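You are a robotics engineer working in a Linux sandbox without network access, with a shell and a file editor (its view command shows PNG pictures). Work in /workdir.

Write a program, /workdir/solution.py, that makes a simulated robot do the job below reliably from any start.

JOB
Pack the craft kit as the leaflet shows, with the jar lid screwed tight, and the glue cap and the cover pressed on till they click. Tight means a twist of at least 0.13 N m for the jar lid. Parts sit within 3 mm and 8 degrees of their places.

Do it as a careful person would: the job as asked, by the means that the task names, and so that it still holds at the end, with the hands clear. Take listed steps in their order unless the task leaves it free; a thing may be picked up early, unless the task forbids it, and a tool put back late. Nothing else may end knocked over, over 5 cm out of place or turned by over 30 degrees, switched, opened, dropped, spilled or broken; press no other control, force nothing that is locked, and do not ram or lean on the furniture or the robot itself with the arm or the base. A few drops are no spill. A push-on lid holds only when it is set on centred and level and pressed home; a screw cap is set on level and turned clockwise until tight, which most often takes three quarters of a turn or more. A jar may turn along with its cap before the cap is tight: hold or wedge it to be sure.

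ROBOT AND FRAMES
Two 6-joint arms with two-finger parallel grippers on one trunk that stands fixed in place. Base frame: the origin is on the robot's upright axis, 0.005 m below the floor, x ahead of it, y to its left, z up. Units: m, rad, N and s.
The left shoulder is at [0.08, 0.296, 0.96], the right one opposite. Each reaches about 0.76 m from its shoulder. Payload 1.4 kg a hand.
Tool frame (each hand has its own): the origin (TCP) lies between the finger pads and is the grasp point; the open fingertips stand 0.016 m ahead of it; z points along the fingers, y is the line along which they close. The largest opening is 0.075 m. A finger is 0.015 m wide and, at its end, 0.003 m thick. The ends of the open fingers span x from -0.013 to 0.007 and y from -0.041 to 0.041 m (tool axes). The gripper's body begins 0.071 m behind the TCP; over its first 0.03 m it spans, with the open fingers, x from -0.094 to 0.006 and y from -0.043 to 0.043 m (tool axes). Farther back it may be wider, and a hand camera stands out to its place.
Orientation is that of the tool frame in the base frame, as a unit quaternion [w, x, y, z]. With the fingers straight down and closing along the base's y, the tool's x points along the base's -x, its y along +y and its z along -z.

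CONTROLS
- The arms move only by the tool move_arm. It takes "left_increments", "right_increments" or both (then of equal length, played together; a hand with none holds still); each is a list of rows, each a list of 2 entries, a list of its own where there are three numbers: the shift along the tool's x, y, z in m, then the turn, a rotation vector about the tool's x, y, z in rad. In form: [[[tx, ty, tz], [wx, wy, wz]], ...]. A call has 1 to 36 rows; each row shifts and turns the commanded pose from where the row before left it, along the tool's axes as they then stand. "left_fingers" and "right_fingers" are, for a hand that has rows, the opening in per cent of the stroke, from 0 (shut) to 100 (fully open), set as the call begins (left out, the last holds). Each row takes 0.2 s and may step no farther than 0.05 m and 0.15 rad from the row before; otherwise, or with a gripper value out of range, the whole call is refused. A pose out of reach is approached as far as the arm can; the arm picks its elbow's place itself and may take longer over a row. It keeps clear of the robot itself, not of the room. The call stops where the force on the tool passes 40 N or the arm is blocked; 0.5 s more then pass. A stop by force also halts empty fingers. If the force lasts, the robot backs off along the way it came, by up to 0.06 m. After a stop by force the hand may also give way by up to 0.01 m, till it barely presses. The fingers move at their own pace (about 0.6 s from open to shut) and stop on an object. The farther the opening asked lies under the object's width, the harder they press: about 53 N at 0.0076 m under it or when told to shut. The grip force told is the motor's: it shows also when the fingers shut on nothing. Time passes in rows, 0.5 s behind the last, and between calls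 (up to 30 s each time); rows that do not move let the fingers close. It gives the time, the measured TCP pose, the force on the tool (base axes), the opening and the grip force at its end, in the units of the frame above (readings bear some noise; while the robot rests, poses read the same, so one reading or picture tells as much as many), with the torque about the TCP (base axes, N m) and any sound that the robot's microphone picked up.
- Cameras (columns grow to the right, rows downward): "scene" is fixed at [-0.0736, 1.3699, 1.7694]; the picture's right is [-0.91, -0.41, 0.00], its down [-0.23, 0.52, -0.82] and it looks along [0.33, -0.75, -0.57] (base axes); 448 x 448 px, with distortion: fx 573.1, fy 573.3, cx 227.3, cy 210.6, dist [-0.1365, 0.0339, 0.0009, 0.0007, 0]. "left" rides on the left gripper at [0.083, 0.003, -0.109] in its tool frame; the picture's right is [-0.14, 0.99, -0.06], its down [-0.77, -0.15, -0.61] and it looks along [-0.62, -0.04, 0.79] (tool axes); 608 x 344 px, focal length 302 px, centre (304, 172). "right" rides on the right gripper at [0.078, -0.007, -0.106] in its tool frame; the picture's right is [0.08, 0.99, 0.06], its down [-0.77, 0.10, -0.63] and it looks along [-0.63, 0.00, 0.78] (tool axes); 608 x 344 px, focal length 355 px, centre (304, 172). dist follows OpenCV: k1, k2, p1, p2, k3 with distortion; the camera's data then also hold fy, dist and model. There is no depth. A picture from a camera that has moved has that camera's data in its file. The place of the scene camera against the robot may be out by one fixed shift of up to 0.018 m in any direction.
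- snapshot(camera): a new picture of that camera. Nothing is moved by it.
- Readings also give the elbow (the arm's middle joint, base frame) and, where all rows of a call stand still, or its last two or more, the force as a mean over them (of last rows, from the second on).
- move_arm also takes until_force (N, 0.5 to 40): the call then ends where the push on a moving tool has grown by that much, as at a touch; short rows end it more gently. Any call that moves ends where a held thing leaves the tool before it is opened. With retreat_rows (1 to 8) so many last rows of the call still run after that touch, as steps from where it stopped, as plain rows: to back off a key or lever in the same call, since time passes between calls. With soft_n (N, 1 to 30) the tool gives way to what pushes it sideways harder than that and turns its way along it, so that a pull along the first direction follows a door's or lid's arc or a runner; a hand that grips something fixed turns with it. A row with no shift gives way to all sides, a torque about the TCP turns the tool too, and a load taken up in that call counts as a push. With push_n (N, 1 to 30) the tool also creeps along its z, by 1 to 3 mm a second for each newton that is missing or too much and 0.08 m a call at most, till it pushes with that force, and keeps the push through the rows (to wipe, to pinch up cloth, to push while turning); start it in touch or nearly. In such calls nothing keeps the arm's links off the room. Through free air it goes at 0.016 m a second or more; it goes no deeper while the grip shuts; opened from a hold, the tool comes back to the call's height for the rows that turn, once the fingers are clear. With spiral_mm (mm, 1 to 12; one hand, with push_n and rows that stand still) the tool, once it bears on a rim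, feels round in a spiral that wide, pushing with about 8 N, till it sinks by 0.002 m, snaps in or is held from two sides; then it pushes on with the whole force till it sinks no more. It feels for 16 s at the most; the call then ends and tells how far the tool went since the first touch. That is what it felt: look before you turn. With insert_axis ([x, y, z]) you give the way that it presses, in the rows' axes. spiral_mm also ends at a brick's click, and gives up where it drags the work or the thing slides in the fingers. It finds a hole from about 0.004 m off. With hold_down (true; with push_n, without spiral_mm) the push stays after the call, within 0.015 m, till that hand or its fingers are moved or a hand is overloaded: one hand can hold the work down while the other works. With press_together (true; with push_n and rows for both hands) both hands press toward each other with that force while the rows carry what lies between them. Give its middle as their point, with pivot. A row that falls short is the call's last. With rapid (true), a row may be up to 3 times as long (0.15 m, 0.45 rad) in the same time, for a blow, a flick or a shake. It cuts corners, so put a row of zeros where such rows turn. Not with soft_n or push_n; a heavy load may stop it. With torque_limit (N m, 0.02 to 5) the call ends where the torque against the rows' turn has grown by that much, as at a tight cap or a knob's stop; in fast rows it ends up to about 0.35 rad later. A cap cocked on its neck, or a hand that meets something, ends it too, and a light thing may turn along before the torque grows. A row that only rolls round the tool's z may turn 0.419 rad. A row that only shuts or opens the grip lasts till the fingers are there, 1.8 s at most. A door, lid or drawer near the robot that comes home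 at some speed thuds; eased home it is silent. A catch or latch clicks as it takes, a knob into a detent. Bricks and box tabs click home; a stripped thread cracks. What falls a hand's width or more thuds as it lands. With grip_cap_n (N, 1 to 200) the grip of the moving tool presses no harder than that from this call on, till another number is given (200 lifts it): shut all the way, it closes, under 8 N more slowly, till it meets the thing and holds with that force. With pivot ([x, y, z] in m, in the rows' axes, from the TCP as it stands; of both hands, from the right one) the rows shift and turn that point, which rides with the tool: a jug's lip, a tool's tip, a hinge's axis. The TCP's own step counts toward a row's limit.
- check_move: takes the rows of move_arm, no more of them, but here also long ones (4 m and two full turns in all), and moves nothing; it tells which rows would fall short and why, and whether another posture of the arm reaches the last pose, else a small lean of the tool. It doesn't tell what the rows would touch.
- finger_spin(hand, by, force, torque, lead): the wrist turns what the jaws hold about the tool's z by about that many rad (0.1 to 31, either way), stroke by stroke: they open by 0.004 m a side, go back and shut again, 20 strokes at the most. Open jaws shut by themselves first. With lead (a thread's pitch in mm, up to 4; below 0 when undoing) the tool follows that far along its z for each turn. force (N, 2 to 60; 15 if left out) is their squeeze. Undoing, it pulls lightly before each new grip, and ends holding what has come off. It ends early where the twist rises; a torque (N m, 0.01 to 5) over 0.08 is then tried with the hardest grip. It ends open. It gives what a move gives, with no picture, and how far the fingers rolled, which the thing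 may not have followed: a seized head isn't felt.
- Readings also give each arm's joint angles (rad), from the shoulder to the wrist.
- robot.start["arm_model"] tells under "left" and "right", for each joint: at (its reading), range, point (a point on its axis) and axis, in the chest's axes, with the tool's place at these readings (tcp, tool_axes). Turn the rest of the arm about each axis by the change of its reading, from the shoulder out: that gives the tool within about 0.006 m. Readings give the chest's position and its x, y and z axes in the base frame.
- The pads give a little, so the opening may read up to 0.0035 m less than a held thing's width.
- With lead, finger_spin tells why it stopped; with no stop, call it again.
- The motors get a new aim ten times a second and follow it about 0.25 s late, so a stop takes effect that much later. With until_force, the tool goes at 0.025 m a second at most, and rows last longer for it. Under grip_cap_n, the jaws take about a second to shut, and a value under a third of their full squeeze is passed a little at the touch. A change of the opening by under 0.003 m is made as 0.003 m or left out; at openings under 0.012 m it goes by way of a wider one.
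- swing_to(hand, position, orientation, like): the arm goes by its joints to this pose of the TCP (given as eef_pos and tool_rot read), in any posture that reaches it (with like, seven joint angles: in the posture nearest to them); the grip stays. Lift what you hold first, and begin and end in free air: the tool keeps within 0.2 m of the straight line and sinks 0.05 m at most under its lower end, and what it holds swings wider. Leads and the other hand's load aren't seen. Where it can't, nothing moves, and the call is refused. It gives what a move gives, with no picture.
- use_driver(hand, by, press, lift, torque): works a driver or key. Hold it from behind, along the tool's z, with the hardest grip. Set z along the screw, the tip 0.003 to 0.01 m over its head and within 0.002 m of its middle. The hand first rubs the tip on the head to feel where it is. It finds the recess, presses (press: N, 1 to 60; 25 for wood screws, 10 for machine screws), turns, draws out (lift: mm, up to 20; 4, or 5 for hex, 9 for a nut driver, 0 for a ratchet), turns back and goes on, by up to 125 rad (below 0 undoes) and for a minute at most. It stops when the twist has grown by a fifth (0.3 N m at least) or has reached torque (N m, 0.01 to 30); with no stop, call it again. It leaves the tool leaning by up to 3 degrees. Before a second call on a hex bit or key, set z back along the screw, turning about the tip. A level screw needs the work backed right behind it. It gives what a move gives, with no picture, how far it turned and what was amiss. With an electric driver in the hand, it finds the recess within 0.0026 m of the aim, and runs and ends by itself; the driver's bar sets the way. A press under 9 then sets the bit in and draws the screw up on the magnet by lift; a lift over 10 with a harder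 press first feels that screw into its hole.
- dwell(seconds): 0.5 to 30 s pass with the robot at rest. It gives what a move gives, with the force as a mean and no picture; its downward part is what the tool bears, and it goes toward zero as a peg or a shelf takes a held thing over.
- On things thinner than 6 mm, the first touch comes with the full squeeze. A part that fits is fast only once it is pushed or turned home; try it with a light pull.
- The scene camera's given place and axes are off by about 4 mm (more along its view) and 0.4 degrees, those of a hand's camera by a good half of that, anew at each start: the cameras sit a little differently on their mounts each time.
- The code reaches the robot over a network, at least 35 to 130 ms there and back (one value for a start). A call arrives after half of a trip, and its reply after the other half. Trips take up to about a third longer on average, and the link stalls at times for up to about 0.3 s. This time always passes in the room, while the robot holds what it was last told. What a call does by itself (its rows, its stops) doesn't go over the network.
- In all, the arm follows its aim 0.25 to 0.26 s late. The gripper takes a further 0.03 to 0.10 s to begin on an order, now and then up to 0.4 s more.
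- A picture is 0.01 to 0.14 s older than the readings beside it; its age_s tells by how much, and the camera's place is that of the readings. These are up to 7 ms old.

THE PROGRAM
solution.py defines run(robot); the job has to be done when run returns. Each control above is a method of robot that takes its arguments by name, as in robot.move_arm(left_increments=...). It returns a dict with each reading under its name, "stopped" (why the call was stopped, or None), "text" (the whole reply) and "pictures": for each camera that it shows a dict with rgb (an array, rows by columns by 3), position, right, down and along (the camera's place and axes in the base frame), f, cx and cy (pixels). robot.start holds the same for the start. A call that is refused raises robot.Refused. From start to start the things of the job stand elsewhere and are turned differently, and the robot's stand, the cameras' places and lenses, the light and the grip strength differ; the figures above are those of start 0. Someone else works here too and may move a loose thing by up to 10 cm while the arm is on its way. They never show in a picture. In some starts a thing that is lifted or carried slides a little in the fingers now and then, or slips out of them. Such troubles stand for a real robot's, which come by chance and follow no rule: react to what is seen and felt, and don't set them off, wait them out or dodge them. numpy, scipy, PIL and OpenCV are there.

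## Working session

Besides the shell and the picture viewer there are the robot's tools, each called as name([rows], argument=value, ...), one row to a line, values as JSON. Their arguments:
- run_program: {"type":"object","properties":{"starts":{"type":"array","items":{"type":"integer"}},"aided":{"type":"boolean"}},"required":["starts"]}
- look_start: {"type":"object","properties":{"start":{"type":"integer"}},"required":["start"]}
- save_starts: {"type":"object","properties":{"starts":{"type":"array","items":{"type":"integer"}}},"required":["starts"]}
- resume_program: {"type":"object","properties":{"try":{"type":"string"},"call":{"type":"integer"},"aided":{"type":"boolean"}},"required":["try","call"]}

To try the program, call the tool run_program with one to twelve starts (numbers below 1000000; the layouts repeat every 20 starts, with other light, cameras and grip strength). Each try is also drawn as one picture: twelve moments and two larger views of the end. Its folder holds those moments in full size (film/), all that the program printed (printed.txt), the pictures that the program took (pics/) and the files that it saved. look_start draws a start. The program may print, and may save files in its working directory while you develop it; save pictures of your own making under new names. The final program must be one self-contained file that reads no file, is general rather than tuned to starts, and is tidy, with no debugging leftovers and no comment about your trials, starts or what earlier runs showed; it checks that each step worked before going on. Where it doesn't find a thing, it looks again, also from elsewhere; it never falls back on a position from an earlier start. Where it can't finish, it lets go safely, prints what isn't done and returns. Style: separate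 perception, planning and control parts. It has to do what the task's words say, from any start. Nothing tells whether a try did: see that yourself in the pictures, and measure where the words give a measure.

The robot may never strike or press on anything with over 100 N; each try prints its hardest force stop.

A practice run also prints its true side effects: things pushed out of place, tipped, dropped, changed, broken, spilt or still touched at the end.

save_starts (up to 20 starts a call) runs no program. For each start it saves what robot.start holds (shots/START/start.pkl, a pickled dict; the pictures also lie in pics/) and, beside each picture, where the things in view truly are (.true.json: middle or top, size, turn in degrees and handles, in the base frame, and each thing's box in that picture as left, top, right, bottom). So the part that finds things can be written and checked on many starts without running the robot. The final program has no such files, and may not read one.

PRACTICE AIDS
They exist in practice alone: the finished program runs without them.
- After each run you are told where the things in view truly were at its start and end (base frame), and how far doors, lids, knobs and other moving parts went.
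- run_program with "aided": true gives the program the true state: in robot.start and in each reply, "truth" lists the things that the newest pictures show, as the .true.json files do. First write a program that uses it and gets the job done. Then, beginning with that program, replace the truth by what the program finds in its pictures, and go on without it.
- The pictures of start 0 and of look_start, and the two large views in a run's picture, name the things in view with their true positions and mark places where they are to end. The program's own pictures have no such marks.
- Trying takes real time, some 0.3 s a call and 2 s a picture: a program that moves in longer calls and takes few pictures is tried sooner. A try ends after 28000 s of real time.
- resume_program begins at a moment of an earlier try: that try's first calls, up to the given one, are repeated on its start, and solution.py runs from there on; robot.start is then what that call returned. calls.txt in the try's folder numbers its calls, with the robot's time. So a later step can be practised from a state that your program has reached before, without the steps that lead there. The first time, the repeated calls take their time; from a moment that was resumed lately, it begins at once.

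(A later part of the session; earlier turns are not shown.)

```bash
cd /workdir && cat src/s6_control.py
```

```text
# ======================================================================================
# Control
# ======================================================================================

STILL = [[0, 0, 0], [0, 0, 0]]
DEAD_BAND = np.array([0.0004, 0.002, 0.0013, 0.0035, 0.0045, 0.0038])  # how far each joint trails its aim
GUARD_FORCE = 22
TIGHT_TWIST = 0.22
MOST_STEPS = 30


class Setback(Exception):
    """A step didn't work out."""


class Arms:
    """Motions of the two arms, in calibrated poses."""

    def __init__(self, robot, calibration):
        self.robot, self.calibration, self.readings = robot, calibration, robot.start
        self.slack = {hand: np.zeros(6) for hand in HANDS}
        self.push, self.heard = 0.0, ""

    def joints(self, hand):
        return backward(hand, tool_reading(self.readings, hand))

    def tool(self, hand):
        return self.calibration.tool_at(hand, self.joints(hand))

    def opening(self, hand):
        return self.readings[hand + "_opening"]

    def load(self, hand):
        return self.readings[hand + "_wrist_force"][2]

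    def twist(self, hand):
        return self.readings[hand + "_moment"][2]

    def look(self, hand):
        return self.calibration.place(View(self.robot.snapshot(camera=hand)["pictures"][hand], self.readings, hand))

    def play(self, hand, rows, opening=None, **options):
        if opening is not None:
            options[hand + "_fingers"] = float(np.clip(100 * opening / FULL_OPENING, 0, 100))
        for k in range(0, len(rows), 36):
            try:
                self.readings = self.robot.move_arm(**{hand + "_increments": rows[k:k + 36]}, **options)
            except self.robot.Refused as refusal:
                raise Setback(f"refused: {refusal}") from refusal
            self.heard += "".join(line for line in self.readings["text"].splitlines() if line.startswith("heard"))
            if self.readings["stopped"]:
                raise Setback(self.readings["stopped"])

    def _aim(self, hand, aims, rest, **options):
        steps = [inverse(a) @ b for a, b in itertools.pairwise(forward(hand, aims)[0])]
        self.play(hand, [[s[:3, 3].tolist(), rotvec(s).tolist()] for s in steps] + [STILL] * rest, **options)

    def follow(self, hand, path, pace=0.04, swing=0.135, rest=1, **options):
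        """Runs through the postures at up to pace metres and swing radians a row, easing in and out."""
        path = np.vstack([np.linspace(a, b, 4) for a, b in itertools.pairwise(path)])
        twists = np.array([twist_between(a, b) for a, b in itertools.pairwise(forward(hand, path)[0])])
        gone = np.r_[0, np.cumsum(np.maximum(norm(twists[:, :3]) / pace, norm(twists[:, 3:]) / swing) + 1e-9)]
        speeds = np.r_[0.3, 0.7, np.ones(int(gone[-1]) - 1), 0.7, 0.3] if gone[-1] > 1 else np.ones(1)
        stops = np.r_[0, np.cumsum(speeds)] * gone[-1] / speeds.sum()
        path = np.stack([np.interp(stops, gone, column) for column in path.T], -1)
        aims = [path[0] + self.slack[hand]]
        for before, joints in itertools.pairwise(path):
            self.slack[hand] = np.clip(self.slack[hand] + 4 * (joints - before), -DEAD_BAND, DEAD_BAND)
            aims.append(joints + self.slack[hand])
        self._aim(hand, aims + self.push * give(hand, path), rest, **options)

    def straight(self, hand, *targets, pace=0.015, **options):
        poses = [nudged(a, t * twist_between(a, b)) for a, b in itertools.pairwise([self.tool(hand), *targets])
                 for t in np.linspace(0, 1, 6)]
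        path = self.calibration.joints_for(hand, np.array(poses))
        self.follow(hand, [self.joints(hand), *limited(path[1:] + self.joints(hand) - path[0])], pace, **options)

    def lift(self, hand, height, **options):
        self.straight(hand, shifted(self.tool(hand), UP * height), **options)

    def reach(self, hand, target, tolerance, **options):
        """Goes straight to a pose in free air and makes up for what the soft joints leave."""
        for gain in (1, 0.9, 0.6, 0.6):
            self.straight(hand, nudged(self.tool(hand), gain * twist_between(self.tool(hand), target)), **options)
            miss = twist_between(self.tool(hand), target)
            if norm(miss[:3] * [1, 1, 0.6]) < tolerance and norm(miss[3:]) < 12 * tolerance:
                return
        if norm(miss[:3]) > 0.005:
            raise Setback("the hand doesn't get to its place")

    def bear(self, hand, force):
        """Presses straight down with this force on what the tool touches, or nearly touches."""
        for _ in range(8):
            joints, change = self.joints(hand), np.clip(force - self.load(hand), -12, 7)
            if abs(change) < 2:
                break
            self._aim(hand, joints + np.outer(self.load(hand) + np.linspace(0, change, 3), give(hand, joints)), 3)
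        self.push = force

    def ease(self, hand):
        if self.load(hand) > 5:
            self.bear(hand, 2.5)
        self.push = 0.0


class Packer:
    """Carries the leaflet's steps out."""

    def __init__(self, robot):
        self.scene = Scene()
        self.calibration, self.space = self.scene.calibration, Space(self.scene)
        self.planner, self.arms = Planner(self.scene, self.space), Arms(robot, self.calibration)
        self.working, self.given_up, self.strokes = None, set(), 0

    # ---- getting about and looking

    def travel(self, hand, joints, opening=None, pace=0.045):
        if self.working not in (None, hand):
            self.park()
        scene, self.working = self.scene, hand
        load = scene.hull(scene.held, scene.in_hand) if scene.held else np.zeros((0, 3))
        path, short = self.space.route(hand, self.arms.joints(hand), limited(joints),
                                       self.arms.opening(hand) if opening is None else opening, load)
        if short > 0.02:
            raise Setback("no clear way")
        self.arms.follow(hand, path, pace, rest=2, opening=opening)

    def park(self):
        if self.working:
            self.travel(self.working, parked(self.working), 0.02)
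        self.working = None

    def begin(self):
        for hand in HANDS:
            measured = self.calibration.see_fingers(self.arms.look(hand))
            self.arms.follow(hand, [self.arms.joints(hand), parked(hand)], rest=2)
            if not measured:
                self.calibration.see_fingers(self.arms.look(hand))

    def look_from(self, hand, joints):
        self.travel(hand, joints, 0.003)
        return self.arms.look(hand)

    def observe(self, hand):
        """Looks, and returns the poses of the base and the loose parts that show."""
        view = self.arms.look(hand)
        base = self.scene.observe_base(view)
        return {BASE: base, **self.scene.observe_loose(view)}

    def survey(self):
        """Looks all over the table for the base and the missing parts."""
        scene = self.scene
        views = [self.look_from(hand, joints) for hand, joints in self.planner.lookouts()]
        if not scene.base_found:
            scene.find_base(views)
        if not scene.base_found:
            raise Setback("the base doesn't show")
        scene.find_parts([self.calibration.place(view) for view in views], scene.missing())
        self.space.learn()

    def search(self, part):
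        """Looks for a part round where it was last."""
        place, views = self.scene.last_places[part], []
        for hand, joints in self.planner.lookouts_on(place):
            views.append(self.look_from(hand, joints))
            self.scene.observe_base(views[-1])
            self.scene.find_parts(views, [part], around(place))
            if part in self.scene.loose:
                return

    def inspect(self, parts):
        """Makes sure that these parts sit in their seats."""
        scene, doubts = self.scene, dict.fromkeys(parts, 0)
        for hand, joints in self.planner.lookouts_on(self.calibration.base[:3, 3]):
            view = self.look_from(hand, joints)
            base = scene.observe_base(view)
            for part in list(doubts) if base is not None else ():
                verdict = scene.observe_seated(view, part, base)
                doubts[part] += verdict is False
                if verdict:
                    del doubts[part]
            if not doubts:
                return
        wrong = [part for part, count in doubts.items() if count > 1]
        for part in wrong:
            scene.lose(part, scene.seat(part))
        if wrong:
            raise Setback(f"the {wrong[0].name} isn't in its seat")

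    # ---- taking and leaving

    def locate(self, move):
        """Looks at the part that the hand is near, and returns its pose if that is still about as planned."""
        seen = self.observe(move.hand)
        if move.part in self.scene.seated and seen[BASE] is not None:
            seen[move.part] = self.scene.seat(move.part, seen[BASE])
        if seen.get(move.part) is None:
            self.scene.lose(move.part, move.start)
            raise Setback(f"the {move.part.name} isn't where it was")
        pose = turned_like(move.part, seen[move.part], move.start)
        change = twist_between(move.start, level(pose))
        if norm(change[:3]) > 0.012 or norm(change[3:]) > 0.15:
            raise Setback(f"the {move.part.name} has moved")
        return pose

    def holds(self, move):
        return abs(self.arms.opening(move.hand) + 0.001 - move.hold.width * self.scene.size) < 0.0045

    def grip(self, move):
        """Shuts the fingers on the part and returns its pose."""
        hand, arms = move.hand, self.arms
        standoff = self.planner.standoff(move.part, move.hold, move.start @ move.grasp)
        self.travel(hand, self.calibration.joints_for(hand, shifted(move.start @ move.grasp, standoff)),
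                    self.planner.opening(move.hold))
        arms.reach(hand, shifted(level(self.locate(move)) @ move.grasp, standoff - 0.008 * unit(standoff)), 0.0015)
        pose = self.locate(move)
        arms.reach(hand, level(pose) @ move.grasp, 0.0012, pace=0.005, until_force=GUARD_FORCE)
        arms.play(hand, [STILL] * 3, 0, grip_cap_n=move.part.squeeze)
        if not self.holds(move):
            raise Setback(f"the fingers missed the {move.part.name}")
        return pose

    def take(self, move):
        pose = self.grip(move)
        self.scene.observe_grip(self.arms.look(move.hand), move.part, pose, move.grasp)
        self.arms.lift(move.hand, 0.025, pace=0.008)

    def carry(self, move, height):
        """Brings the held part over its goal."""
        tool = shifted(move.goal, UP * height) @ inverse(self.scene.in_hand)
        self.travel(move.hand, self.calibration.joints_for(move.hand, tool), pace=0.03)
        if not self.holds(move):
            raise Setback(f"the {move.part.name} has slipped out")

    def let_go(self, move):
        arms, hand = self.arms, move.hand
        arms.ease(hand)
        self.scene.held = None
        arms.play(hand, [STILL] * 2, self.planner.opening(move.hold) - 0.006 * (move.kind == "seat"))
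        tool = arms.tool(hand)
        arms.straight(hand, shifted(tool, self.planner.standoff(move.part, move.hold, tool)), pace=0.008, rest=2)

    def set_down(self, move):
        arms, scene = self.arms, self.scene
        self.carry(move, 0.025)
        view = arms.look(move.hand)
        scene.observe_base(view)
        scene.observe_held(view)
        arms.reach(move.hand, shifted(move.goal, UP * 0.006) @ inverse(scene.in_hand), 0.0015, pace=0.005,
                   until_force=GUARD_FORCE)
        arms.straight(move.hand, shifted(move.goal, UP * -0.002) @ inverse(scene.in_hand), pace=0.003)
        scene.loose[move.part] = move.goal
        self.let_go(move)
        self.observe(move.hand)

    # ---- the kinds of move

    def relay(self, move):
        self.take(move)
        self.set_down(move)

    def slide(self, move):
        arms, hand, lift = self.arms, move.hand, UP * 0.002
        self.grip(move)
        try:
            arms.straight(hand, shifted(arms.tool(hand), lift), shifted(move.goal @ move.grasp, lift), pace=0.008)
        finally:
            self.calibration.loosen_base(0.01, arms.tool(hand) @ inverse(move.grasp))
        self.let_go(move)
        self.observe(hand)

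    def drag(self, move):
        arms, hand = self.arms, move.hand
        self.travel(hand, self.calibration.joints_for(hand, shifted(move.start @ move.grasp, UP * 0.025)), 0.0)
        tool, pull = level(self.locate(move)) @ move.grasp, (move.goal - move.start)[:3, 3]
        arms.reach(hand, shifted(tool, UP * 0.003), 0.0015, pace=0.005)
        arms.bear(hand, 6)
        arms.straight(hand, shifted(arms.tool(hand), pull), pace=0.005)
        arms.ease(hand)
        arms.lift(hand, 0.04, pace=0.01, rest=2)
        if move.part is BASE:
            self.calibration.loosen_base(0.03, move.goal)
        else:
            self.scene.loose[move.part] = move.goal
        self.observe(hand)

    def seat(self, move):
        part, scene = move.part, self.scene
        self.take(move)
        self.insert(move)
        clicked = part in (CAP, COVER) and self.press_home(move.hand)
        scene.seated[part] = scene.place(part)
        if clicked:
            scene.fast.add(part)
        self.let_go(move)
        self.confirm(move)

    def press(self, move):
        self.grip(move)
        clicked = self.press_home(move.hand)
        self.let_go(move)
        if not clicked:
            self.scene.unseat(move.part)
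            raise Setback(f"the {move.part.name} doesn't click")
        self.scene.fast.add(move.part)

    def screw(self, move):
        """One clockwise stroke on the lid, bearing down on the jar so that it doesn't turn along."""
        arms, hand = self.arms, move.hand
        axis = self.grip(move)
        arms.bear(hand, 10)
        for k in range(int(-yaw_of(inverse(move.start) @ move.goal) / 0.25)):
            arms.straight(hand, *(axis @ upright(0, 0, 0, -angle) @ inverse(axis) @ arms.tool(hand)
                                  for angle in (0.12, 0.25)), swing=0.06, rest=3)
            arms.look(hand)
            LOG(' gauge turn', arms.twist(hand), arms.readings[hand + '_wrist_force'], TRUE(LID), TRUE(JAR)[-13:])
            if arms.twist(hand) > 0.4:
                self.scene.fast.add(LID)
                break
        self.let_go(move)
        self.confirm(move)

    # ---- putting a part into its seat

    def gauge(self, move, sunk=False):
        """Looks at the held part and its seat; returns the tool, the part and the seat as they appear."""
        scene, view = self.scene, self.arms.look(move.hand)
        base = scene.observe_base(view)
        if base is None or not (scene.observe_held(view, sunk) or sunk):
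            raise Setback(f"lost sight of the {move.part.name} or its seat")
        pose = view.tool @ scene.in_hand
        seat = turned_like(move.part, scene.seat(move.part, base), pose)
        if norm((seat - move.goal)[:3, 3]) > 0.02:
            raise Setback("the base has moved")
        return view.tool, pose, seat

    def line_up(self, move, offset, tolerance):
        """Corrects by sight till the part hangs level at this offset from its seat; returns its height over it."""
        for attempt in range(7):
            tool, pose, seat = self.gauge(move)
            target, rim = shifted(seat, offset), move.part.shape.rim * self.scene.size
            misses = apply(target, rim) - apply(pose, rim)
            if norm(misses * [1, 1, 0.45]).max() < tolerance * (1 + 0.15 * attempt):
                return (pose - seat)[2, 3]
            self.arms.reach(move.hand, target @ inverse(pose) @ tool, tolerance, pace=0.005, until_force=GUARD_FORCE)
        raise Setback(f"the {move.part.name} can't be lined up")

    def insert(self, move):
        """Lowers the part into its seat. Further attempts aim off along the line of sight, the least sure direction."""
        part, hand, arms = move.part, move.hand, self.arms
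        entry = part.entry * self.scene.size
        self.carry(move, 0.075 if part is COVER else entry + 0.02)
        if part is COVER:
            self.line_up(move, UP * 0.072, 0.003)
        for aside in (0, 0, 0.0015, -0.0015, 0.003, -0.003):
            ahead = unit(np.cross(arms.tool(hand)[:3, 1], UP))
            height = self.line_up(move, UP * (entry + 0.003) + aside * ahead, 0.0011 if part is COVER else 0.0008)
            arms.lift(hand, -height + 0.003 * (part is LID) - 0.001, pace=0.003, rest=2)
            self.calibration.loosen_base(0.001)
            _, pose, seat = self.gauge(move, sunk=True)
            heights = apply(inverse(seat) @ pose, part.shape.rim * self.scene.size)[:, 2]
            if heights.max() < min(entry - 0.0015, 0.007):
                return
            arms.lift(hand, entry + 0.004, pace=0.006)
        raise Setback(f"the {part.name} doesn't go in")

    def press_home(self, hand):
        """Presses harder and harder till there is a click; returns whether there was one."""
        for force in (6, 12, 18, 24, 29, 33):
            if "snap" in self.arms.heard or "click" in self.arms.heard:
                return True
            self.arms.bear(hand, force)
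        return "snap" in self.arms.heard or "click" in self.arms.heard

    def confirm(self, move):
        view = self.arms.look(move.hand)
        base = self.scene.observe_base(view)
        if base is None or not self.scene.observe_seated(view, move.part, base):
            self.inspect([move.part])

    # ---- the job

    def execute(self, move):
        self.arms.heard = ""
        try:
            getattr(self, move.kind)(move)
        except Setback:
            self.planner.failures.append((move.hand, self.arms.tool(move.hand)))
            self.recover(move)
            raise

    def recover(self, move):
        """Leaves the hand empty and raised; a part that it still holds goes back to where it was taken."""
        scene, arms, hand = self.scene, self.arms, move.hand
        arms.ease(hand)
        if scene.held and self.holds(move):
            try:
                arms.lift(hand, 0.07 if move.part is COVER else 0.03, pace=0.008)
                return self.set_down(move._replace(kind="relay", goal=move.start))
            except Setback as setback:
                print(setback)
        if scene.held:
            scene.lose(move.part, arms.tool(hand))
        if self.working == hand:
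            arms.play(hand, [STILL] * 2, self.planner.opening(move.hold) if move.hold else 0)
            arms.lift(hand, 0.04, pace=0.01)

    def step(self, part):
        """Does the next thing that this part needs."""
        scene = self.scene
        if scene.base_found:
            for other in scene.missing():
                if other in scene.last_places and (other is part or other not in self.given_up):
                    self.search(other)
        if not scene.base_found or part in scene.missing() or set(scene.missing()) - self.given_up:
            self.survey()
        self.given_up = set(scene.missing())
        if part in self.given_up:
            raise Setback(f"the {part.name} doesn't show")
        move = self.planner.next_move(part)
        if not move:
            self.survey()
            raise Setback(f"no way to get at the {part.name}")
        if part is COVER and move.kind == "seat":
            self.inspect([other for other in scene.seated if other not in CARRIER.values()])
        self.execute(move)

    def pack(self):
        self.begin()
        budget = dict.fromkeys(PARTS, MOST_STEPS)
        while (undone := self.scene.undone()) and budget[undone[0]] > 0:
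            try:
                budget[undone[0]] -= 1
                self.step(undone[0])
            except Setback as setback:
                budget[undone[0]] -= 2
                print(setback)
        self.park()


def run(robot):
    packer = Packer(robot)
    try:
        packer.pack()
    except Setback as setback:
        print(setback)
    undone = packer.scene.undone()
    print("Not done: " + ", ".join(part.name for part in undone) if undone else "The kit is packed.")
```

```bash
cd /workdir && cat src/s2_track.py src/s3_calib.py
```

```text
# ======================================================================================
# Perception
# ======================================================================================


class View:
    """A picture of a hand camera, with the arm's readings at that moment."""

    FINGER = [(6, 0, 16), (-6, 0, 16), (6, 2, 16), (7, 9, -14), (8, 28, -55), (8, 28, -70), (-72, 0, -62)]
    PALM = list(itertools.product((8, -94), (-66, 66), (-62, -90)))

    def __init__(self, picture, readings, hand):
        reading = tool_reading(readings, hand)
        self.hand, self.joints, self.opening = hand, backward(hand, reading), readings[hand + "_opening"]
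        self.focal, self.centre = picture["f"], np.array([picture["cx"], picture["cy"]]) - 0.5
        u, _, v = np.linalg.svd(np.array([picture["right"], picture["down"], picture["along"]]).T)
        self.given_mount = inverse(reading) @ frame(picture["position"], u @ v)
        self.image = cv2.GaussianBlur(np.asarray(picture["rgb"], np.float32), (0, 0), 0.6)
        self.place(reading, self.given_mount)

    def place(self, tool, mount):
        """Sets where the tool and the camera truly are, and masks the gripper out."""
        self.tool, self.camera = tool, tool @ mount
        self.free = np.ones(self.image.shape[:2], np.uint8)
        finger = np.array(self.FINGER) * MM + [0, self.opening / 2, 0]
        for side in (-1, 1):
            self.blank(self.free, apply(tool, finger[[0, 1, 2, 3, 6]] * [1, side, 1]), 4)
            self.blank(self.free, apply(tool, finger[[1, 3, 4, 5, 6]] * [1, side, 1]), 5)
        self.blank(self.free, apply(tool, np.array(self.PALM) * MM), 12)

    def pixels(self, points):
        local = (points - self.camera[:3, 3]) @ self.camera[:3, :3]
        return local[..., :2] * (self.focal / np.maximum(local[..., 2:], 0.002)) + self.centre

    def blank(self, mask, points, margin):
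        polygon = cv2.convexHull(np.clip(self.pixels(points), -2e4, 2e4).round().astype(np.int32))
        cv2.fillConvexPoly(mask, polygon, 0)
        cv2.polylines(mask, [polygon], True, 0, 2 * margin)

    def mask_without(self, hulls):
        mask = self.free.copy()
        for hull in hulls:
            self.blank(mask, hull, 3)
        return mask

    def within(self, pixels, mask):
        height, width = mask.shape
        x, y = pixels[..., 0] + 0.5, pixels[..., 1] + 0.5
        inside = (x > 4) & (x < width - 4) & (y > 4) & (y < height - 4)
        return inside & (mask[(y * inside).astype(int), (x * inside).astype(int)] > 0)

    def edge_pixels(self, points, tangents):
        pixels = self.pixels(points)
        along = unit(self.pixels(points + 1e-4 * tangents) - pixels)
        return pixels, along[..., ::-1] * [1, -1]

    def nearest_edges(self, pixels, normals, contrasts, spread):
        """For each pixel: the offset of the likeliest edge along its normal, and a weight."""
        reach = max(2.5, np.ceil(2.5 * spread)) + 3
        offsets = np.arange(-reach, reach + 0.1, 0.5)
        line = pixels[:, None] + offsets[:, None] * normals[:, None]
        own = sum(sample(self.image, line + k * normals[:, None, ::-1] * [1, -1]) for k in (-0.7, 0.7)) / 2
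        profile, count = own.copy(), np.ones(len(own))
        for k in (-2, -1, 1, 2):
            alike = (norm(np.roll(pixels, k, 0) - pixels) < 9) & ((np.roll(normals, k, 0) * normals).sum(1) > 0.8)
            profile[alike] += np.roll(own, k, 0)[alike]
            count += alike
        profile /= count[:, None, None]
        tinted = np.einsum("npc,nc->np", profile, contrasts[:, :3])
        slope = np.select([contrasts[:, 3:] > 0, contrasts.any(1, keepdims=True)],
                          [tinted[:, 6:-6] - np.maximum(tinted[:, :-12], tinted[:, 12:]),
                           tinted[:, 7:-5] - tinted[:, 5:-7]], norm(profile[:, 7:-5] - profile[:, 5:-7]))
        before, here, after, offsets = slope[:, :-2], np.maximum(slope[:, 1:-1], 0), slope[:, 2:], offsets[7:-7]
        score = here / (here + 5) * np.exp(-0.5 * (offsets / spread) ** 2) * ((here >= before) & (here > after))
        best = np.arange(len(pixels)), score.argmax(1)
        curve = np.minimum(before[best] - 2 * here[best] + after[best], -1e-6)
        return offsets[best[1]] + np.clip(0.25 * (before[best] - after[best]) / curve, -0.5, 0.5), score[best]

    def edge_field(self):
        """Edge strength and direction per pixel, as a vector of the doubled angle."""
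        gx, gy = cv2.Sobel(self.image, -1, 1, 0) / 8, cv2.Sobel(self.image, -1, 0, 1) / 8
        xx, xy, yy = (np.einsum("ijc,ijc->ij", a, b) for a, b in ((gx, gx), (gx, gy), (gy, gy)))
        return cv2.GaussianBlur(np.dstack([xx - yy, 2 * xy]) * (self.free / (xx + yy + 16))[..., None], (0, 0), 1.5)

    def tones(self):
        """Per pixel: log red over green, log blue over green and log brightness, less those of the table."""
        logs = np.log(self.image + 8)
        tones = np.dstack([logs[..., 0] - logs[..., 1], logs[..., 2] - logs[..., 1], np.log(self.image.mean(2) + 8)])
        table = tones[(self.free > 0) & (np.abs(tones - TABLE_TONE) < [0.16, 0.28, 0.55]).all(2)][::7]
        return tones - np.median(np.vstack([table, [TABLE_TONE] * 300]), 0).astype(np.float32)

    def likeness(self, colour, pixels):
        """From 0 to 1: how well the pixels match a colour of the palette, or with "not", fail to."""
        middle, spread = PALETTE[colour.removeprefix("not ")]
        match = 1 / (1 + (np.square((sample(self.tones, pixels) - middle) / spread).sum(-1) / 7) ** 3)
        return 1 - match if colour.startswith("not ") else match


def sample(image, pixels):
    """Bilinear samples at an array of pixels."""
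    count = pixels.size // 2
    grid = np.zeros((count // 256 + 1, 256, 2), np.float32)
    grid.reshape(-1, 2)[:count] = pixels.reshape(-1, 2)
    values = cv2.remap(image, grid, None, cv2.INTER_LINEAR, borderMode=cv2.BORDER_REPLICATE)
    return values.reshape(-1, *image.shape[2:])[:count].reshape(pixels.shape[:-1] + image.shape[2:])


def doubled(normals):
    return np.stack([normals[..., 0] ** 2 - normals[..., 1] ** 2, 2 * normals[..., 0] * normals[..., 1]], -1)


class Fit:
    """Fits a shape's edges to a picture, starting from a guess.

    leeway holds the standard deviations of the guess: three shifts and three turns along the given axes.
    """

    def __init__(self, view, shape, size, guess, leeway, hidden_by=(), search=0, spread=3, axes=np.eye(3)):
        self.view, self.shape, self.size, self.guess = view, shape, size, guess
        self.stiffness = np.kron(np.eye(2), axes) @ np.diag(1 / np.square(leeway)) @ np.kron(np.eye(2), axes.T)
        self.mask = view.mask_without(hidden_by)
        self.pose, self.quality, self.count, self.share = guess, 0.0, 0, 0.0
        self.covariance = np.linalg.inv(self.stiffness)
        for start in [guess] + (self._seeds(search) if search else []):
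            self._refine(start, spread)

    def departure(self):
        """By how many pixels the edges found lie off those of the guess."""
        rows = self._rows(self.pose, self._edges(self.pose)[0])[2]
        return np.sqrt(np.mean(np.square(rows @ twist_between(self.pose, self.guess))))

    def _edges(self, pose):
        marks = self.shape.edges(apply(inverse(pose), self.view.camera[:3, 3]) / self.size)
        keep = self.view.within(self.view.pixels(apply(pose, marks[:, :3] * self.size)), self.mask)
        return marks[keep], keep.sum() / max(len(keep), 1)

    def _rows(self, pose, marks):
        """Pixels and normals of the edges, and how a twist of the shape moves them along the normals."""
        view, points = self.view, apply(pose, marks[:, :3] * self.size)
        pixels, normals = view.edge_pixels(points, marks[:, 3:6] @ pose[:3, :3].T)
        depth = (points - view.camera[:3, 3]) @ view.camera[:3, 2:3]
        push = np.c_[normals * view.focal, -(normals * (pixels - view.centre)).sum(1)] / depth @ view.camera[:3, :3].T
        return pixels, normals, np.c_[push, np.cross(points - pose[:3, 3], push)]

    def _seeds(self, search):
        """Poses near the guess at which the edges, slid over the picture, match best."""
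        marks, found = self._edges(self.guess)[0], []
        if len(marks) < 12:
            return []
        marks = marks[::len(marks) // 200 + 1]
        steps = np.arange(-search, search + 1, 2.0)
        slides = np.stack(np.meshgrid(steps, steps), -1).reshape(-1, 2)
        turn_step = 4 / max(np.abs(self._rows(self.guess, marks)[2][:, 5]).max(), 1e-6)
        turn_count = min(int(2 / np.sqrt(self.stiffness[5, 5]) / turn_step), 4)
        for k in range(-turn_count, turn_count + 1):
            pose = nudged(self.guess, np.r_[0, 0, 0, UP * k * turn_step])
            pixels, normals, rows = self._rows(pose, marks)
            score = np.einsum("spk,pk->s", sample(self.view.edge_field, pixels + slides[:, None]), doubled(normals))
            grid = score.reshape(len(steps), -1)
            solver = np.linalg.solve(rows.T @ rows + 4 * self.stiffness, rows.T)
            found += [(score[i], pose, solver @ (normals @ slides[i]))
                      for i in np.flatnonzero((grid == cv2.dilate(grid, np.ones((3, 3)))) & (grid > 0.6 * grid.max()))]
        return [nudged(pose, twist) for _, pose, twist in sorted(found, key=lambda f: -f[0])[:3]]

    def _refine(self, pose, spread):
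        for spreads in ((spread, spread, 2, 2), (1.5, 1.2, 1, 1, 1)):
            marks, share = self._edges(pose)
            if len(marks) < 12:
                return
            for s in spreads:
                pixels, normals, rows = self._rows(pose, marks)
                offsets, weights = self.view.nearest_edges(pixels, normals, marks[:, 6:], s)
                weighted = rows.T * weights / (s * s * (0.5 + len(marks) / 200))
                covariance = np.linalg.inv(weighted @ rows + self.stiffness)
                pull = weighted @ offsets + self.stiffness @ twist_between(pose, self.guess)
                pose = nudged(pose, covariance @ pull)
        if weights.sum() / (len(marks) + 15) > self.quality * self.count / (self.count + 15):
            self.pose, self.quality, self.count, self.share = pose, weights.mean(), len(marks), share
            self.covariance = covariance


class Calibration:
    """Kalman filter over the arms' errors, the kit's scale and the base's pose, fed with sightings of the base."""

    ARM = {"left": slice(0, 12), "right": slice(12, 24)}  # joint offsets, sag per lever, camera turn
    TRUNK, BASE, SCALE = slice(24, 30), slice(30, 34), 34
    CHEST = frame((0, 0, 0.96))
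    PLAY = np.diag(np.square([0.001, 0.0012, 0.001, 0.003, 0.003, 0.003]))

    def __init__(self):
        arm = [0] * 6 + [0.01, 0.01, 0.05] + [0] * 3
        arm_spread = [0.012] * 3 + [0.04, 0.03, 0.03] + [0.015, 0.015, 0.05] + [0.003] * 3
        self.state = np.array(2 * arm + [0, 0, 0, 0, -0.01, 0] + [0.5, 0, 0.74, 0] + [0.97])
        self.covariance = np.diag(np.square(2 * arm_spread + [0.01, 0.004, 0.003, 0.006, 0.01, 0.003] +
                                            [1, 1, 0.015, 3] + [0.03]))
        self.mounts = {}

    @property
    def base(self):
        return upright(*self.state[self.BASE])

    @property
    def table(self):
        return self.state[self.BASE][2]

    @property
    def size(self):
        """Metres per nominal millimetre of the kit."""
        return self.state[self.SCALE] * MM

    def _trunk(self, state):
        return nudged(self.CHEST, state[self.TRUNK]) @ inverse(self.CHEST)

    def _joint_errors(self, hand, joints, state):
        arm = state[self.ARM[hand]]
        tool, chain = forward(hand, joints)
        middle = tool[..., :3, 3] + tool[..., :3, :3] @ [-0.03, 0, -0.12]
        levers = ((middle[..., None, :] - chain[..., :3, :]) * turns(2, joints[..., 0])[..., None, :, 0]).sum(-1)
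        return arm[:6] + (levers * arm[6:9]) @ np.eye(6)[1:4]

    def tool_at(self, hand, joints, state=None):
        """Where the tool truly is at these joint readings."""
        state = self.state if state is None else state
        return self._trunk(state) @ forward(hand, joints + self._joint_errors(hand, joints, state))[0]

    def joints_for(self, hand, poses):
        """The joint readings at which the tool truly is at these poses."""
        joints = backward(hand, inverse(self._trunk(self.state)) @ poses)
        readings = joints - self._joint_errors(hand, joints - self.state[self.ARM[hand]][:6], self.state)
        readings[..., 2] *= joints[..., 2] > 0
        return readings

    def _rig(self, view, state):
        mount = frame(axes=rot(state[self.ARM[view.hand]][9:])) @ self.mounts.get(view.hand, view.given_mount)
        return self.tool_at(view.hand, view.joints, state), mount

    def place(self, view):
        view.place(*self._rig(view, self.state))
        return view

    def see_fingers(self, view):
        """Measures where the camera sits against the open fingertips; returns whether they were made out."""
        fingers = Shape(disc(1), 0, 1.0)
        for side in (-1, 1):
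            fingers.lines(*((np.array(FINGERTIP) + [0, view.opening / 2 / MM, 0]) * [1, side, 1]))
        view.place(np.eye(4), view.given_mount)
        view.free[:] = 1
        fit = Fit(view, fingers, MM, np.eye(4), [0.003] * 3 + [1e-5] * 3, search=18)
        self.mounts[view.hand] = inverse(fit.pose if fit.quality > 0.55 else np.eye(4)) @ view.given_mount
        return fit.quality > 0.55

    def loosen_base(self, spread, pose=None):
        """Allows for the base having moved by about this much, to the pose if one is given."""
        index = self.BASE.start + np.array([0, 1, 3])
        if pose is not None:
            self.state[index] = pose[0, 3], pose[1, 3], yaw_of(pose)
        self.covariance[index, index] += np.square([spread, spread, 8 * spread])

    def see_base(self, view, fit, gate=60):
        """Takes a sighting in, unless it is at odds with what is known."""
        seen = inverse(view.camera) @ fit.pose

        def miss(state):
            tool, mount = self._rig(view, state)
            scaled = frame(seen[:3, 3] * state[self.SCALE] * MM / fit.size, seen[:3, :3])
            return twist_between(upright(*state[self.BASE]), tool @ mount @ scaled)

        lever = np.eye(6)
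        lever[:3, 3:] = np.cross(np.eye(3), fit.pose[:3, 3] - view.camera[:3, 3]).T
        noise, state = fit.covariance + lever @ self.PLAY @ lever.T, self.state
        for _ in range(2):
            here = miss(state)
            slope = np.array([miss(state + step) - here for step in 1e-4 * np.eye(len(state))]).T / 1e-4
            surprise = -here - slope @ (self.state - state)
            weight = np.linalg.inv(slope @ self.covariance @ slope.T + noise)
            gain = self.covariance @ slope.T @ weight
            state = self.state + gain @ surprise
        if surprise @ weight @ surprise > gate:
            return False
        covariance = self.covariance - gain @ slope @ self.covariance
        self.state, self.covariance = state, (covariance + covariance.T) / 2
        return True
```

```bash
cd /workdir && cat src/s4_find.py
```

```text
ON_TABLE = [0.005, 0.005, 0.0012, 0.004, 0.004, 0.1]
JUST_GRIPPED = [0.002, 0.0006, 0.0015, 0.008, 0.004, 0.015]
SLID_IN_HAND = [0.004, 0.0006, 0.004, 0.015, 0.1, 0.02]
IN_SEAT = [0.001, 0.001, 0.003, 0.06, 0.06, 0.03]
LEVEL_IN_SEAT = [0.0008, 0.0008, 0.0002, 0.002, 0.002, 0.02]
WORK_AREA = np.array([[0.1, -0.7], [0.9, 0.7]])


def table_grid(area, step, z):
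    x, y = np.meshgrid(*(np.arange(low, high, step) for low, high in area.T), indexing="ij")
    return np.stack([x, y, z + 0 * x], -1)


def around(place):
    return place[:2] + np.array([[-0.15], [0.15]])


def posed(points, places, yaws):
    """The points of a part, for each of many places and turns."""
    return places[:, None] + points @ turns(2, -yaws)


def facing(view, places):
    away = view.camera[:3, 3] - places
    return np.arctan2(away[:, 1], away[:, 0])


def colour_score(view, patches, size, places, yaws, mask):
    """From 0 to 1 for each place: whether the patches that show have their colours."""
    score = np.ones(len(places))
    for colour, points in patches:
        pixels = view.pixels(posed(points * size, places, yaws))
        shows = view.within(pixels, mask)
        score *= ((view.likeness(colour, pixels) * shows).sum(1) + 0.06) / (shows.sum(1) + 0.1)
    return score


def candidates(view, part, size, table, area, count):
    """The poses on the table at which colours and edges most suggest the part."""
    places = table_grid(area, 0.005 if part is COVER else 0.0025, table).reshape(-1, 3)
    pixels = view.pixels(places + UP * part.patches[0][1][0, 2] * size)
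    busy = cv2.dilate((norm(view.edge_field) > 0.15).astype(np.uint8), np.ones((61, 61), np.uint8)) & view.free
    places = places[view.within(pixels, busy) & (norm(places - view.camera[:3, 3]) < 0.7)]
    yaws = facing(view, places)
    keep = colour_score(view, part.patches[:1], size, places, yaws, view.free) > 0.4
    places, yaws = places[keep], yaws[keep]
    if part.period:
        steps = np.arange(0, part.period, 0.07 if part is COVER else 0.175)
        places, yaws = np.repeat(places, len(steps), 0), np.tile(steps, len(places))
    score = np.ones(len(places))
    for patch in part.patches[::-1]:
        score = score * colour_score(view, [patch], size, places, yaws, view.free)
        places, yaws, score = places[score > 0.15], yaws[score > 0.15], score[score > 0.15]
    marks = part.shape.edges(np.array([0 if part.period else 250, 0, 350.0]))
    marks = marks[::len(marks) // 40 + 1]
    pixels, normals = view.edge_pixels(posed(marks[:, :3] * size, places, yaws), posed(marks[:, 3:6], 0 * places, yaws))
    score = np.sqrt(score) * (sample(view.edge_field, pixels) * doubled(normals)).sum(2).mean(1)
    poses = []
    while len(poses) < count and score.max(initial=0) > 0.05:
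        best = score.argmax()
        poses.append(upright(*places[best], yaws[best]))
        score[norm(places - places[best]) < 0.006] = 0
    return poses


class Sighting(Fit):
    """A fit of a part, scored by its edges and its colours."""

    def __init__(self, view, part, size, guess, leeway=ON_TABLE, hidden_by=(), search=0, axes=np.eye(3), shape=None):
        leeway = np.r_[leeway[:5], leeway[5] if part.period else 1e-3]
        super().__init__(view, shape or part.shape, size, guess, leeway, hidden_by, search, axes=axes)
        place = self.pose[None, :3, 3]
        axes = self.pose[:3, :3] @ rot(UP * (0 if part.period else facing(view, place)[0] - yaw_of(self.pose)))
        patches = [(colour, points @ axes.T) for colour, points in part.patches]
        self.colours = colour_score(view, patches, size, place, np.zeros(1), self.mask)[0]
        self.score = self.quality * self.colours**0.3


def base_candidates(view, size, table):
    """Poses at which the base would cover the most teal and the least of anything else."""
    cell = 0.005
    places = table_grid(WORK_AREA, cell, table + 0.012)
    pixels = view.pixels(places)
    evidence = ((2 * view.likeness("teal", pixels) - 1) * view.within(pixels, view.free)).astype(np.float32)
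    offsets, found = table_grid(np.array([[-30, -30], [30.5, 30.5]]) * cell, cell, 0) / size, []
    for yaw in np.arange(0, np.pi, 0.087):
        x, y, _ = np.moveaxis(offsets @ rot(UP * yaw), -1, 0)
        distance = outline_distance(x, y, *BASE.shape.outline)
        score = cv2.filter2D(evidence, -1, (distance < 0) * 1.0)
        score -= cv2.filter2D(np.maximum(evidence, 0), -1, (distance > 3) * 1.0)
        found.append((score.max() / (distance < 0).sum(), *places.reshape(-1, 3)[score.argmax(), :2], yaw))
    share, x, y, yaw = max(found)
    return share, [upright(x, y, table, yaw + flip) for flip in (0, np.pi)]


class Scene:
    """Where everything is believed to be."""

    SEEN = 0.42

    def __init__(self):
        self.calibration = Calibration()
        self.loose = {}
        self.seated = {}
        self.fast = set()
        self.last_places = {}
        self.held, self.in_hand = None, None
        self.base_found = False

    @property
    def size(self):
        return self.calibration.size

    def seat(self, part, base=None):
        return (self.calibration.base if base is None else base) @ frame(self.place(part) * self.size)

    def place(self, part):
        """Where the part sits in the base, or is to; cap and lid go where their bottle and jar were seen."""
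        under = self.seated.get(CARRIER.get(part), part.seat)
        return self.seated.get(part, np.r_[under[:2], part.seat[2]])

    def in_kit(self, part):
        """The part's shape among what is seated. The base counts the edges of the seated parts as its own."""
        others = [other for other in (BASE, *self.seated) if other not in (part, COVER)]
        return Group([(part.shape, np.zeros(3), 1)] +
                     [(other.shape, self.place(other) - self.place(part), 3 * (part is BASE)) for other in others])

    def poses(self):
        return {BASE: self.calibration.base, **{part: self.seat(part) for part in self.seated}, **self.loose}

    def missing(self):
        return [part for part in PARTS if part not in self.loose and part not in self.seated]

    def undone(self):
        return [part for part in PARTS if part not in (self.fast if part in (CAP, LID, COVER) else self.seated)]

    def unseat(self, part):
        self.loose[part] = self.seat(part)
        del self.seated[part]

    def lose(self, part, pose):
        """Notes that the part has gone from about this pose."""
        self.last_places[part] = np.r_[pose[:2, 3], self.calibration.table]
        self.loose.pop(part, None)
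        self.seated.pop(part, None)
        self.fast.discard(part)
        self.held = None if part is self.held else self.held
        self.base_found &= part is not BASE

    def hull(self, part, pose):
        return apply(pose, part.shape.hull * self.size)

    def in_front(self, view, part, pose):
        """Hulls of the opaque things that may hide this one."""
        reach = norm((pose - view.camera)[:2, 3]) + (0.15 if part in (BASE, COVER) else -0.015)
        poses = self.loose if part is BASE or part in self.seated else self.poses()
        poses = {other: at for other, at in poses.items() if norm((at - view.camera)[:2, 3]) < reach}
        if self.held:
            poses[self.held] = view.tool @ self.in_hand
        hulls = [self.hull(other, at) for other, at in poses.items() if other not in (part, BASE, COVER)]
        return [hull for hull in hulls if apply(inverse(view.camera), hull)[:, 2].min() > 0.01]

    def flat(self, pose):
        return upright(*pose[:2, 3], self.calibration.table, yaw_of(pose))

    def find_base(self, views):
        """Finds the base with no idea of where it is, and calibrates the arms on it."""
        calibration, wide = self.calibration, [0.02] * 3 + [0.06] * 3
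        leads = [(*base_candidates(calibration.place(view), self.size, calibration.table), view) for view in views]
        fits = [Fit(view, BASE.shape, self.size, pose, wide, search=16, spread=5)
                for _, poses, view in sorted(leads, key=lambda lead: -lead[0])[:5] for pose in poses]
        fits = [Fit(fit.view, BASE.shape, self.size, fit.pose, wide, search=6) for fit in fits]
        best = max(fits, key=lambda fit: fit.quality * min(fit.share / 0.6, 1))
        if best.quality < 0.58 or best.share < 0.4:
            return
        calibration.loosen_base(0.1, best.pose)
        self.base_found = calibration.see_base(best.view, best)
        for *_, view in sorted(leads, key=lambda lead: -lead[0]):
            if view is not best.view:
                fit = Fit(calibration.place(view), BASE.shape, self.size, calibration.base, wide, search=56, spread=5)
                fit = Fit(view, BASE.shape, self.size, fit.pose, wide, search=6)
                if fit.share > 0.3 and fit.quality > 0.85 * best.quality:
                    calibration.see_base(view, fit)

    def find_parts(self, views, parts, area=WORK_AREA):
        """Looks for these parts; each gets the free place that the views agree on most."""
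        table, claims = self.calibration.table, []
        for part in parts:
            self.loose.pop(part, None)
        for part in parts:
            leads = [Sighting(view, part, self.size, pose, search=10 * (part is COVER)) for view in views
                     for pose in candidates(view, part, self.size, table, area, 3)]
            leads = sorted((s for s in leads if s.score > self.SEEN and s.share > 0.4), key=lambda s: -s.score * s.share)
            for _ in range(6):
                if not leads:
                    break
                pose = self.flat(leads[0].pose)
                leads = [s for s in leads if norm((s.pose - pose)[:2, 3]) > 0.008]
                checks = [Sighting(view, part, self.size, pose, search=6) for view in views]
                claims.append((sum(max(s.score - 0.35, -0.15) * s.share**2 for s in checks), part, pose))
        for evidence, part, pose in sorted(claims, key=lambda claim: -claim[0]):
            if evidence > 0.05 and part not in self.loose and not self._taken(pose):
                self.loose[part] = pose
        return claims

    def _taken(self, pose):
        return any(outline_distance(*apply(inverse(at), pose[:3, 3])[:2] / self.size, *other.shape.outline) < 5
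                   for other, at in self.poses().items())

    def sight(self, view, part, guess, leeway=ON_TABLE, search=8):
        return Sighting(view, part, self.size, guess, leeway, self.in_front(view, part, guess), search)

    def observe_base(self, view):
        """Follows the base and returns its pose as it appears in this view, or None if it doesn't."""
        calibration, leeway = self.calibration, [0.01, 0.01, 0.003, 0.007, 0.007, 0.04]
        shape = self.in_kit(BASE)
        hidden_by = self.in_front(calibration.place(view), BASE, calibration.base)
        fit = Fit(view, shape, self.size, calibration.base, leeway, hidden_by, search=16)
        if fit.count < 120:
            return None
        if fit.quality < (0.42 if self.held is COVER or COVER in self.seated else 0.55):
            fits = [Fit(view, shape, self.size, pose, leeway, hidden_by, search=24, spread=5)
                    for pose in base_candidates(view, self.size, calibration.table)[1]]
            fit = max(fits, key=lambda fit: fit.quality * (fit.count > 250))
            self.base_found = fit.quality > 0.6 and fit.count > 250
            if not self.base_found:
                return None
        self.base_found, seen = True, inverse(view.camera) @ fit.pose
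        if not calibration.see_base(view, fit, gate=25):
            calibration.loosen_base(0.02, fit.pose)
            calibration.see_base(view, fit)
        return calibration.place(view).camera @ frame(seen[:3, 3] * self.size / fit.size, seen[:3, :3])

    def _sight_held(self, view, guess, leeway, search, shape=None):
        closing = view.tool[:3, 1]
        ahead = unit(np.cross(closing, UP))
        axes = np.c_[ahead, closing, np.cross(ahead, closing)]
        return Sighting(view, self.held, self.size, guess, leeway, (), search, axes, shape)

    def observe_grip(self, view, part, pose, grasp):
        """Measures how a part that still stands on the table sits in the shut fingers."""
        self.loose.pop(part, None)
        self.held = part
        self.in_hand = nudged(inverse(grasp), twist_between(inverse(grasp), inverse(view.tool) @ pose) * [1, 0, 1, 0, 1, 0])
        sighting = self._sight_held(view, view.tool @ self.in_hand, JUST_GRIPPED, 6)
        if sighting.quality > self.SEEN:
            self.in_hand = inverse(view.tool) @ sighting.pose

    def observe_held(self, view, sunk=False):
        """Follows the part if it has slid in the fingers; returns whether it was seen there."""
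        guess = view.tool @ self.in_hand
        turned = turned_like(self.held, guess, self.seat(self.held))
        sighting = self._sight_held(view, turned, SLID_IN_HAND, 14, self.in_kit(self.held) if sunk else None)
        if sighting.quality > self.SEEN and sighting.departure() > 1.5:
            self.in_hand = inverse(view.tool) @ sighting.pose @ inverse(turned) @ guess
        return sighting.quality > self.SEEN

    def observe_seated(self, view, part, base):
        """Whether the part is seen in its seat; None if this view can't tell."""
        seat, shape = base @ frame(part.seat * self.size), self.in_kit(part)
        hidden_by = self.in_front(view, part, seat)
        free = Sighting(view, part, self.size, seat, IN_SEAT, hidden_by, 12, shape=shape)
        if free.share < 0.4 or free.count < 25:
            return None
        off = inverse(seat) @ free.pose
        highest = 0.0055 if part is LID and part not in self.fast else 0.0025
        if free.quality < self.SEEN or norm(off[:2, 3]) > 0.0028 or off[2, 3] > highest or tilt_of(off) > 0.09:
            return False
        if part.seat[2] < 20:
            off = inverse(seat) @ Sighting(view, part, self.size, seat, LEVEL_IN_SEAT, hidden_by, shape=shape).pose
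            self.seated[part] = part.seat + np.r_[np.clip(off[:2, 3] / self.size, -0.8, 0.8), 0]
        return True

    def observe_loose(self, view):
        """Follows the loose parts, looks round for those that are gone, and returns the poses of the ones seen."""
        seen, gone = {}, []
        for part, pose in list(self.loose.items()):
            if norm((pose - view.camera)[:3, 3]) < 0.45:
                sighting = self.sight(view, part, pose, search=16)
                if sighting.share > 0.3 and (sighting.score > self.SEEN or
                                             sighting.quality > 0.55 and sighting.colours > 0.03):
                    self.loose[part] = self.flat(sighting.pose)
                    seen[part] = level(sighting.pose)
                elif sighting.share > 0.6:
                    self.lose(part, pose)
                    gone.append(part)
        for part in gone:
            self.find_parts([view], [part], around(self.last_places[part]))
        return seen | {part: self.loose[part] for part in gone if part in self.loose}
```

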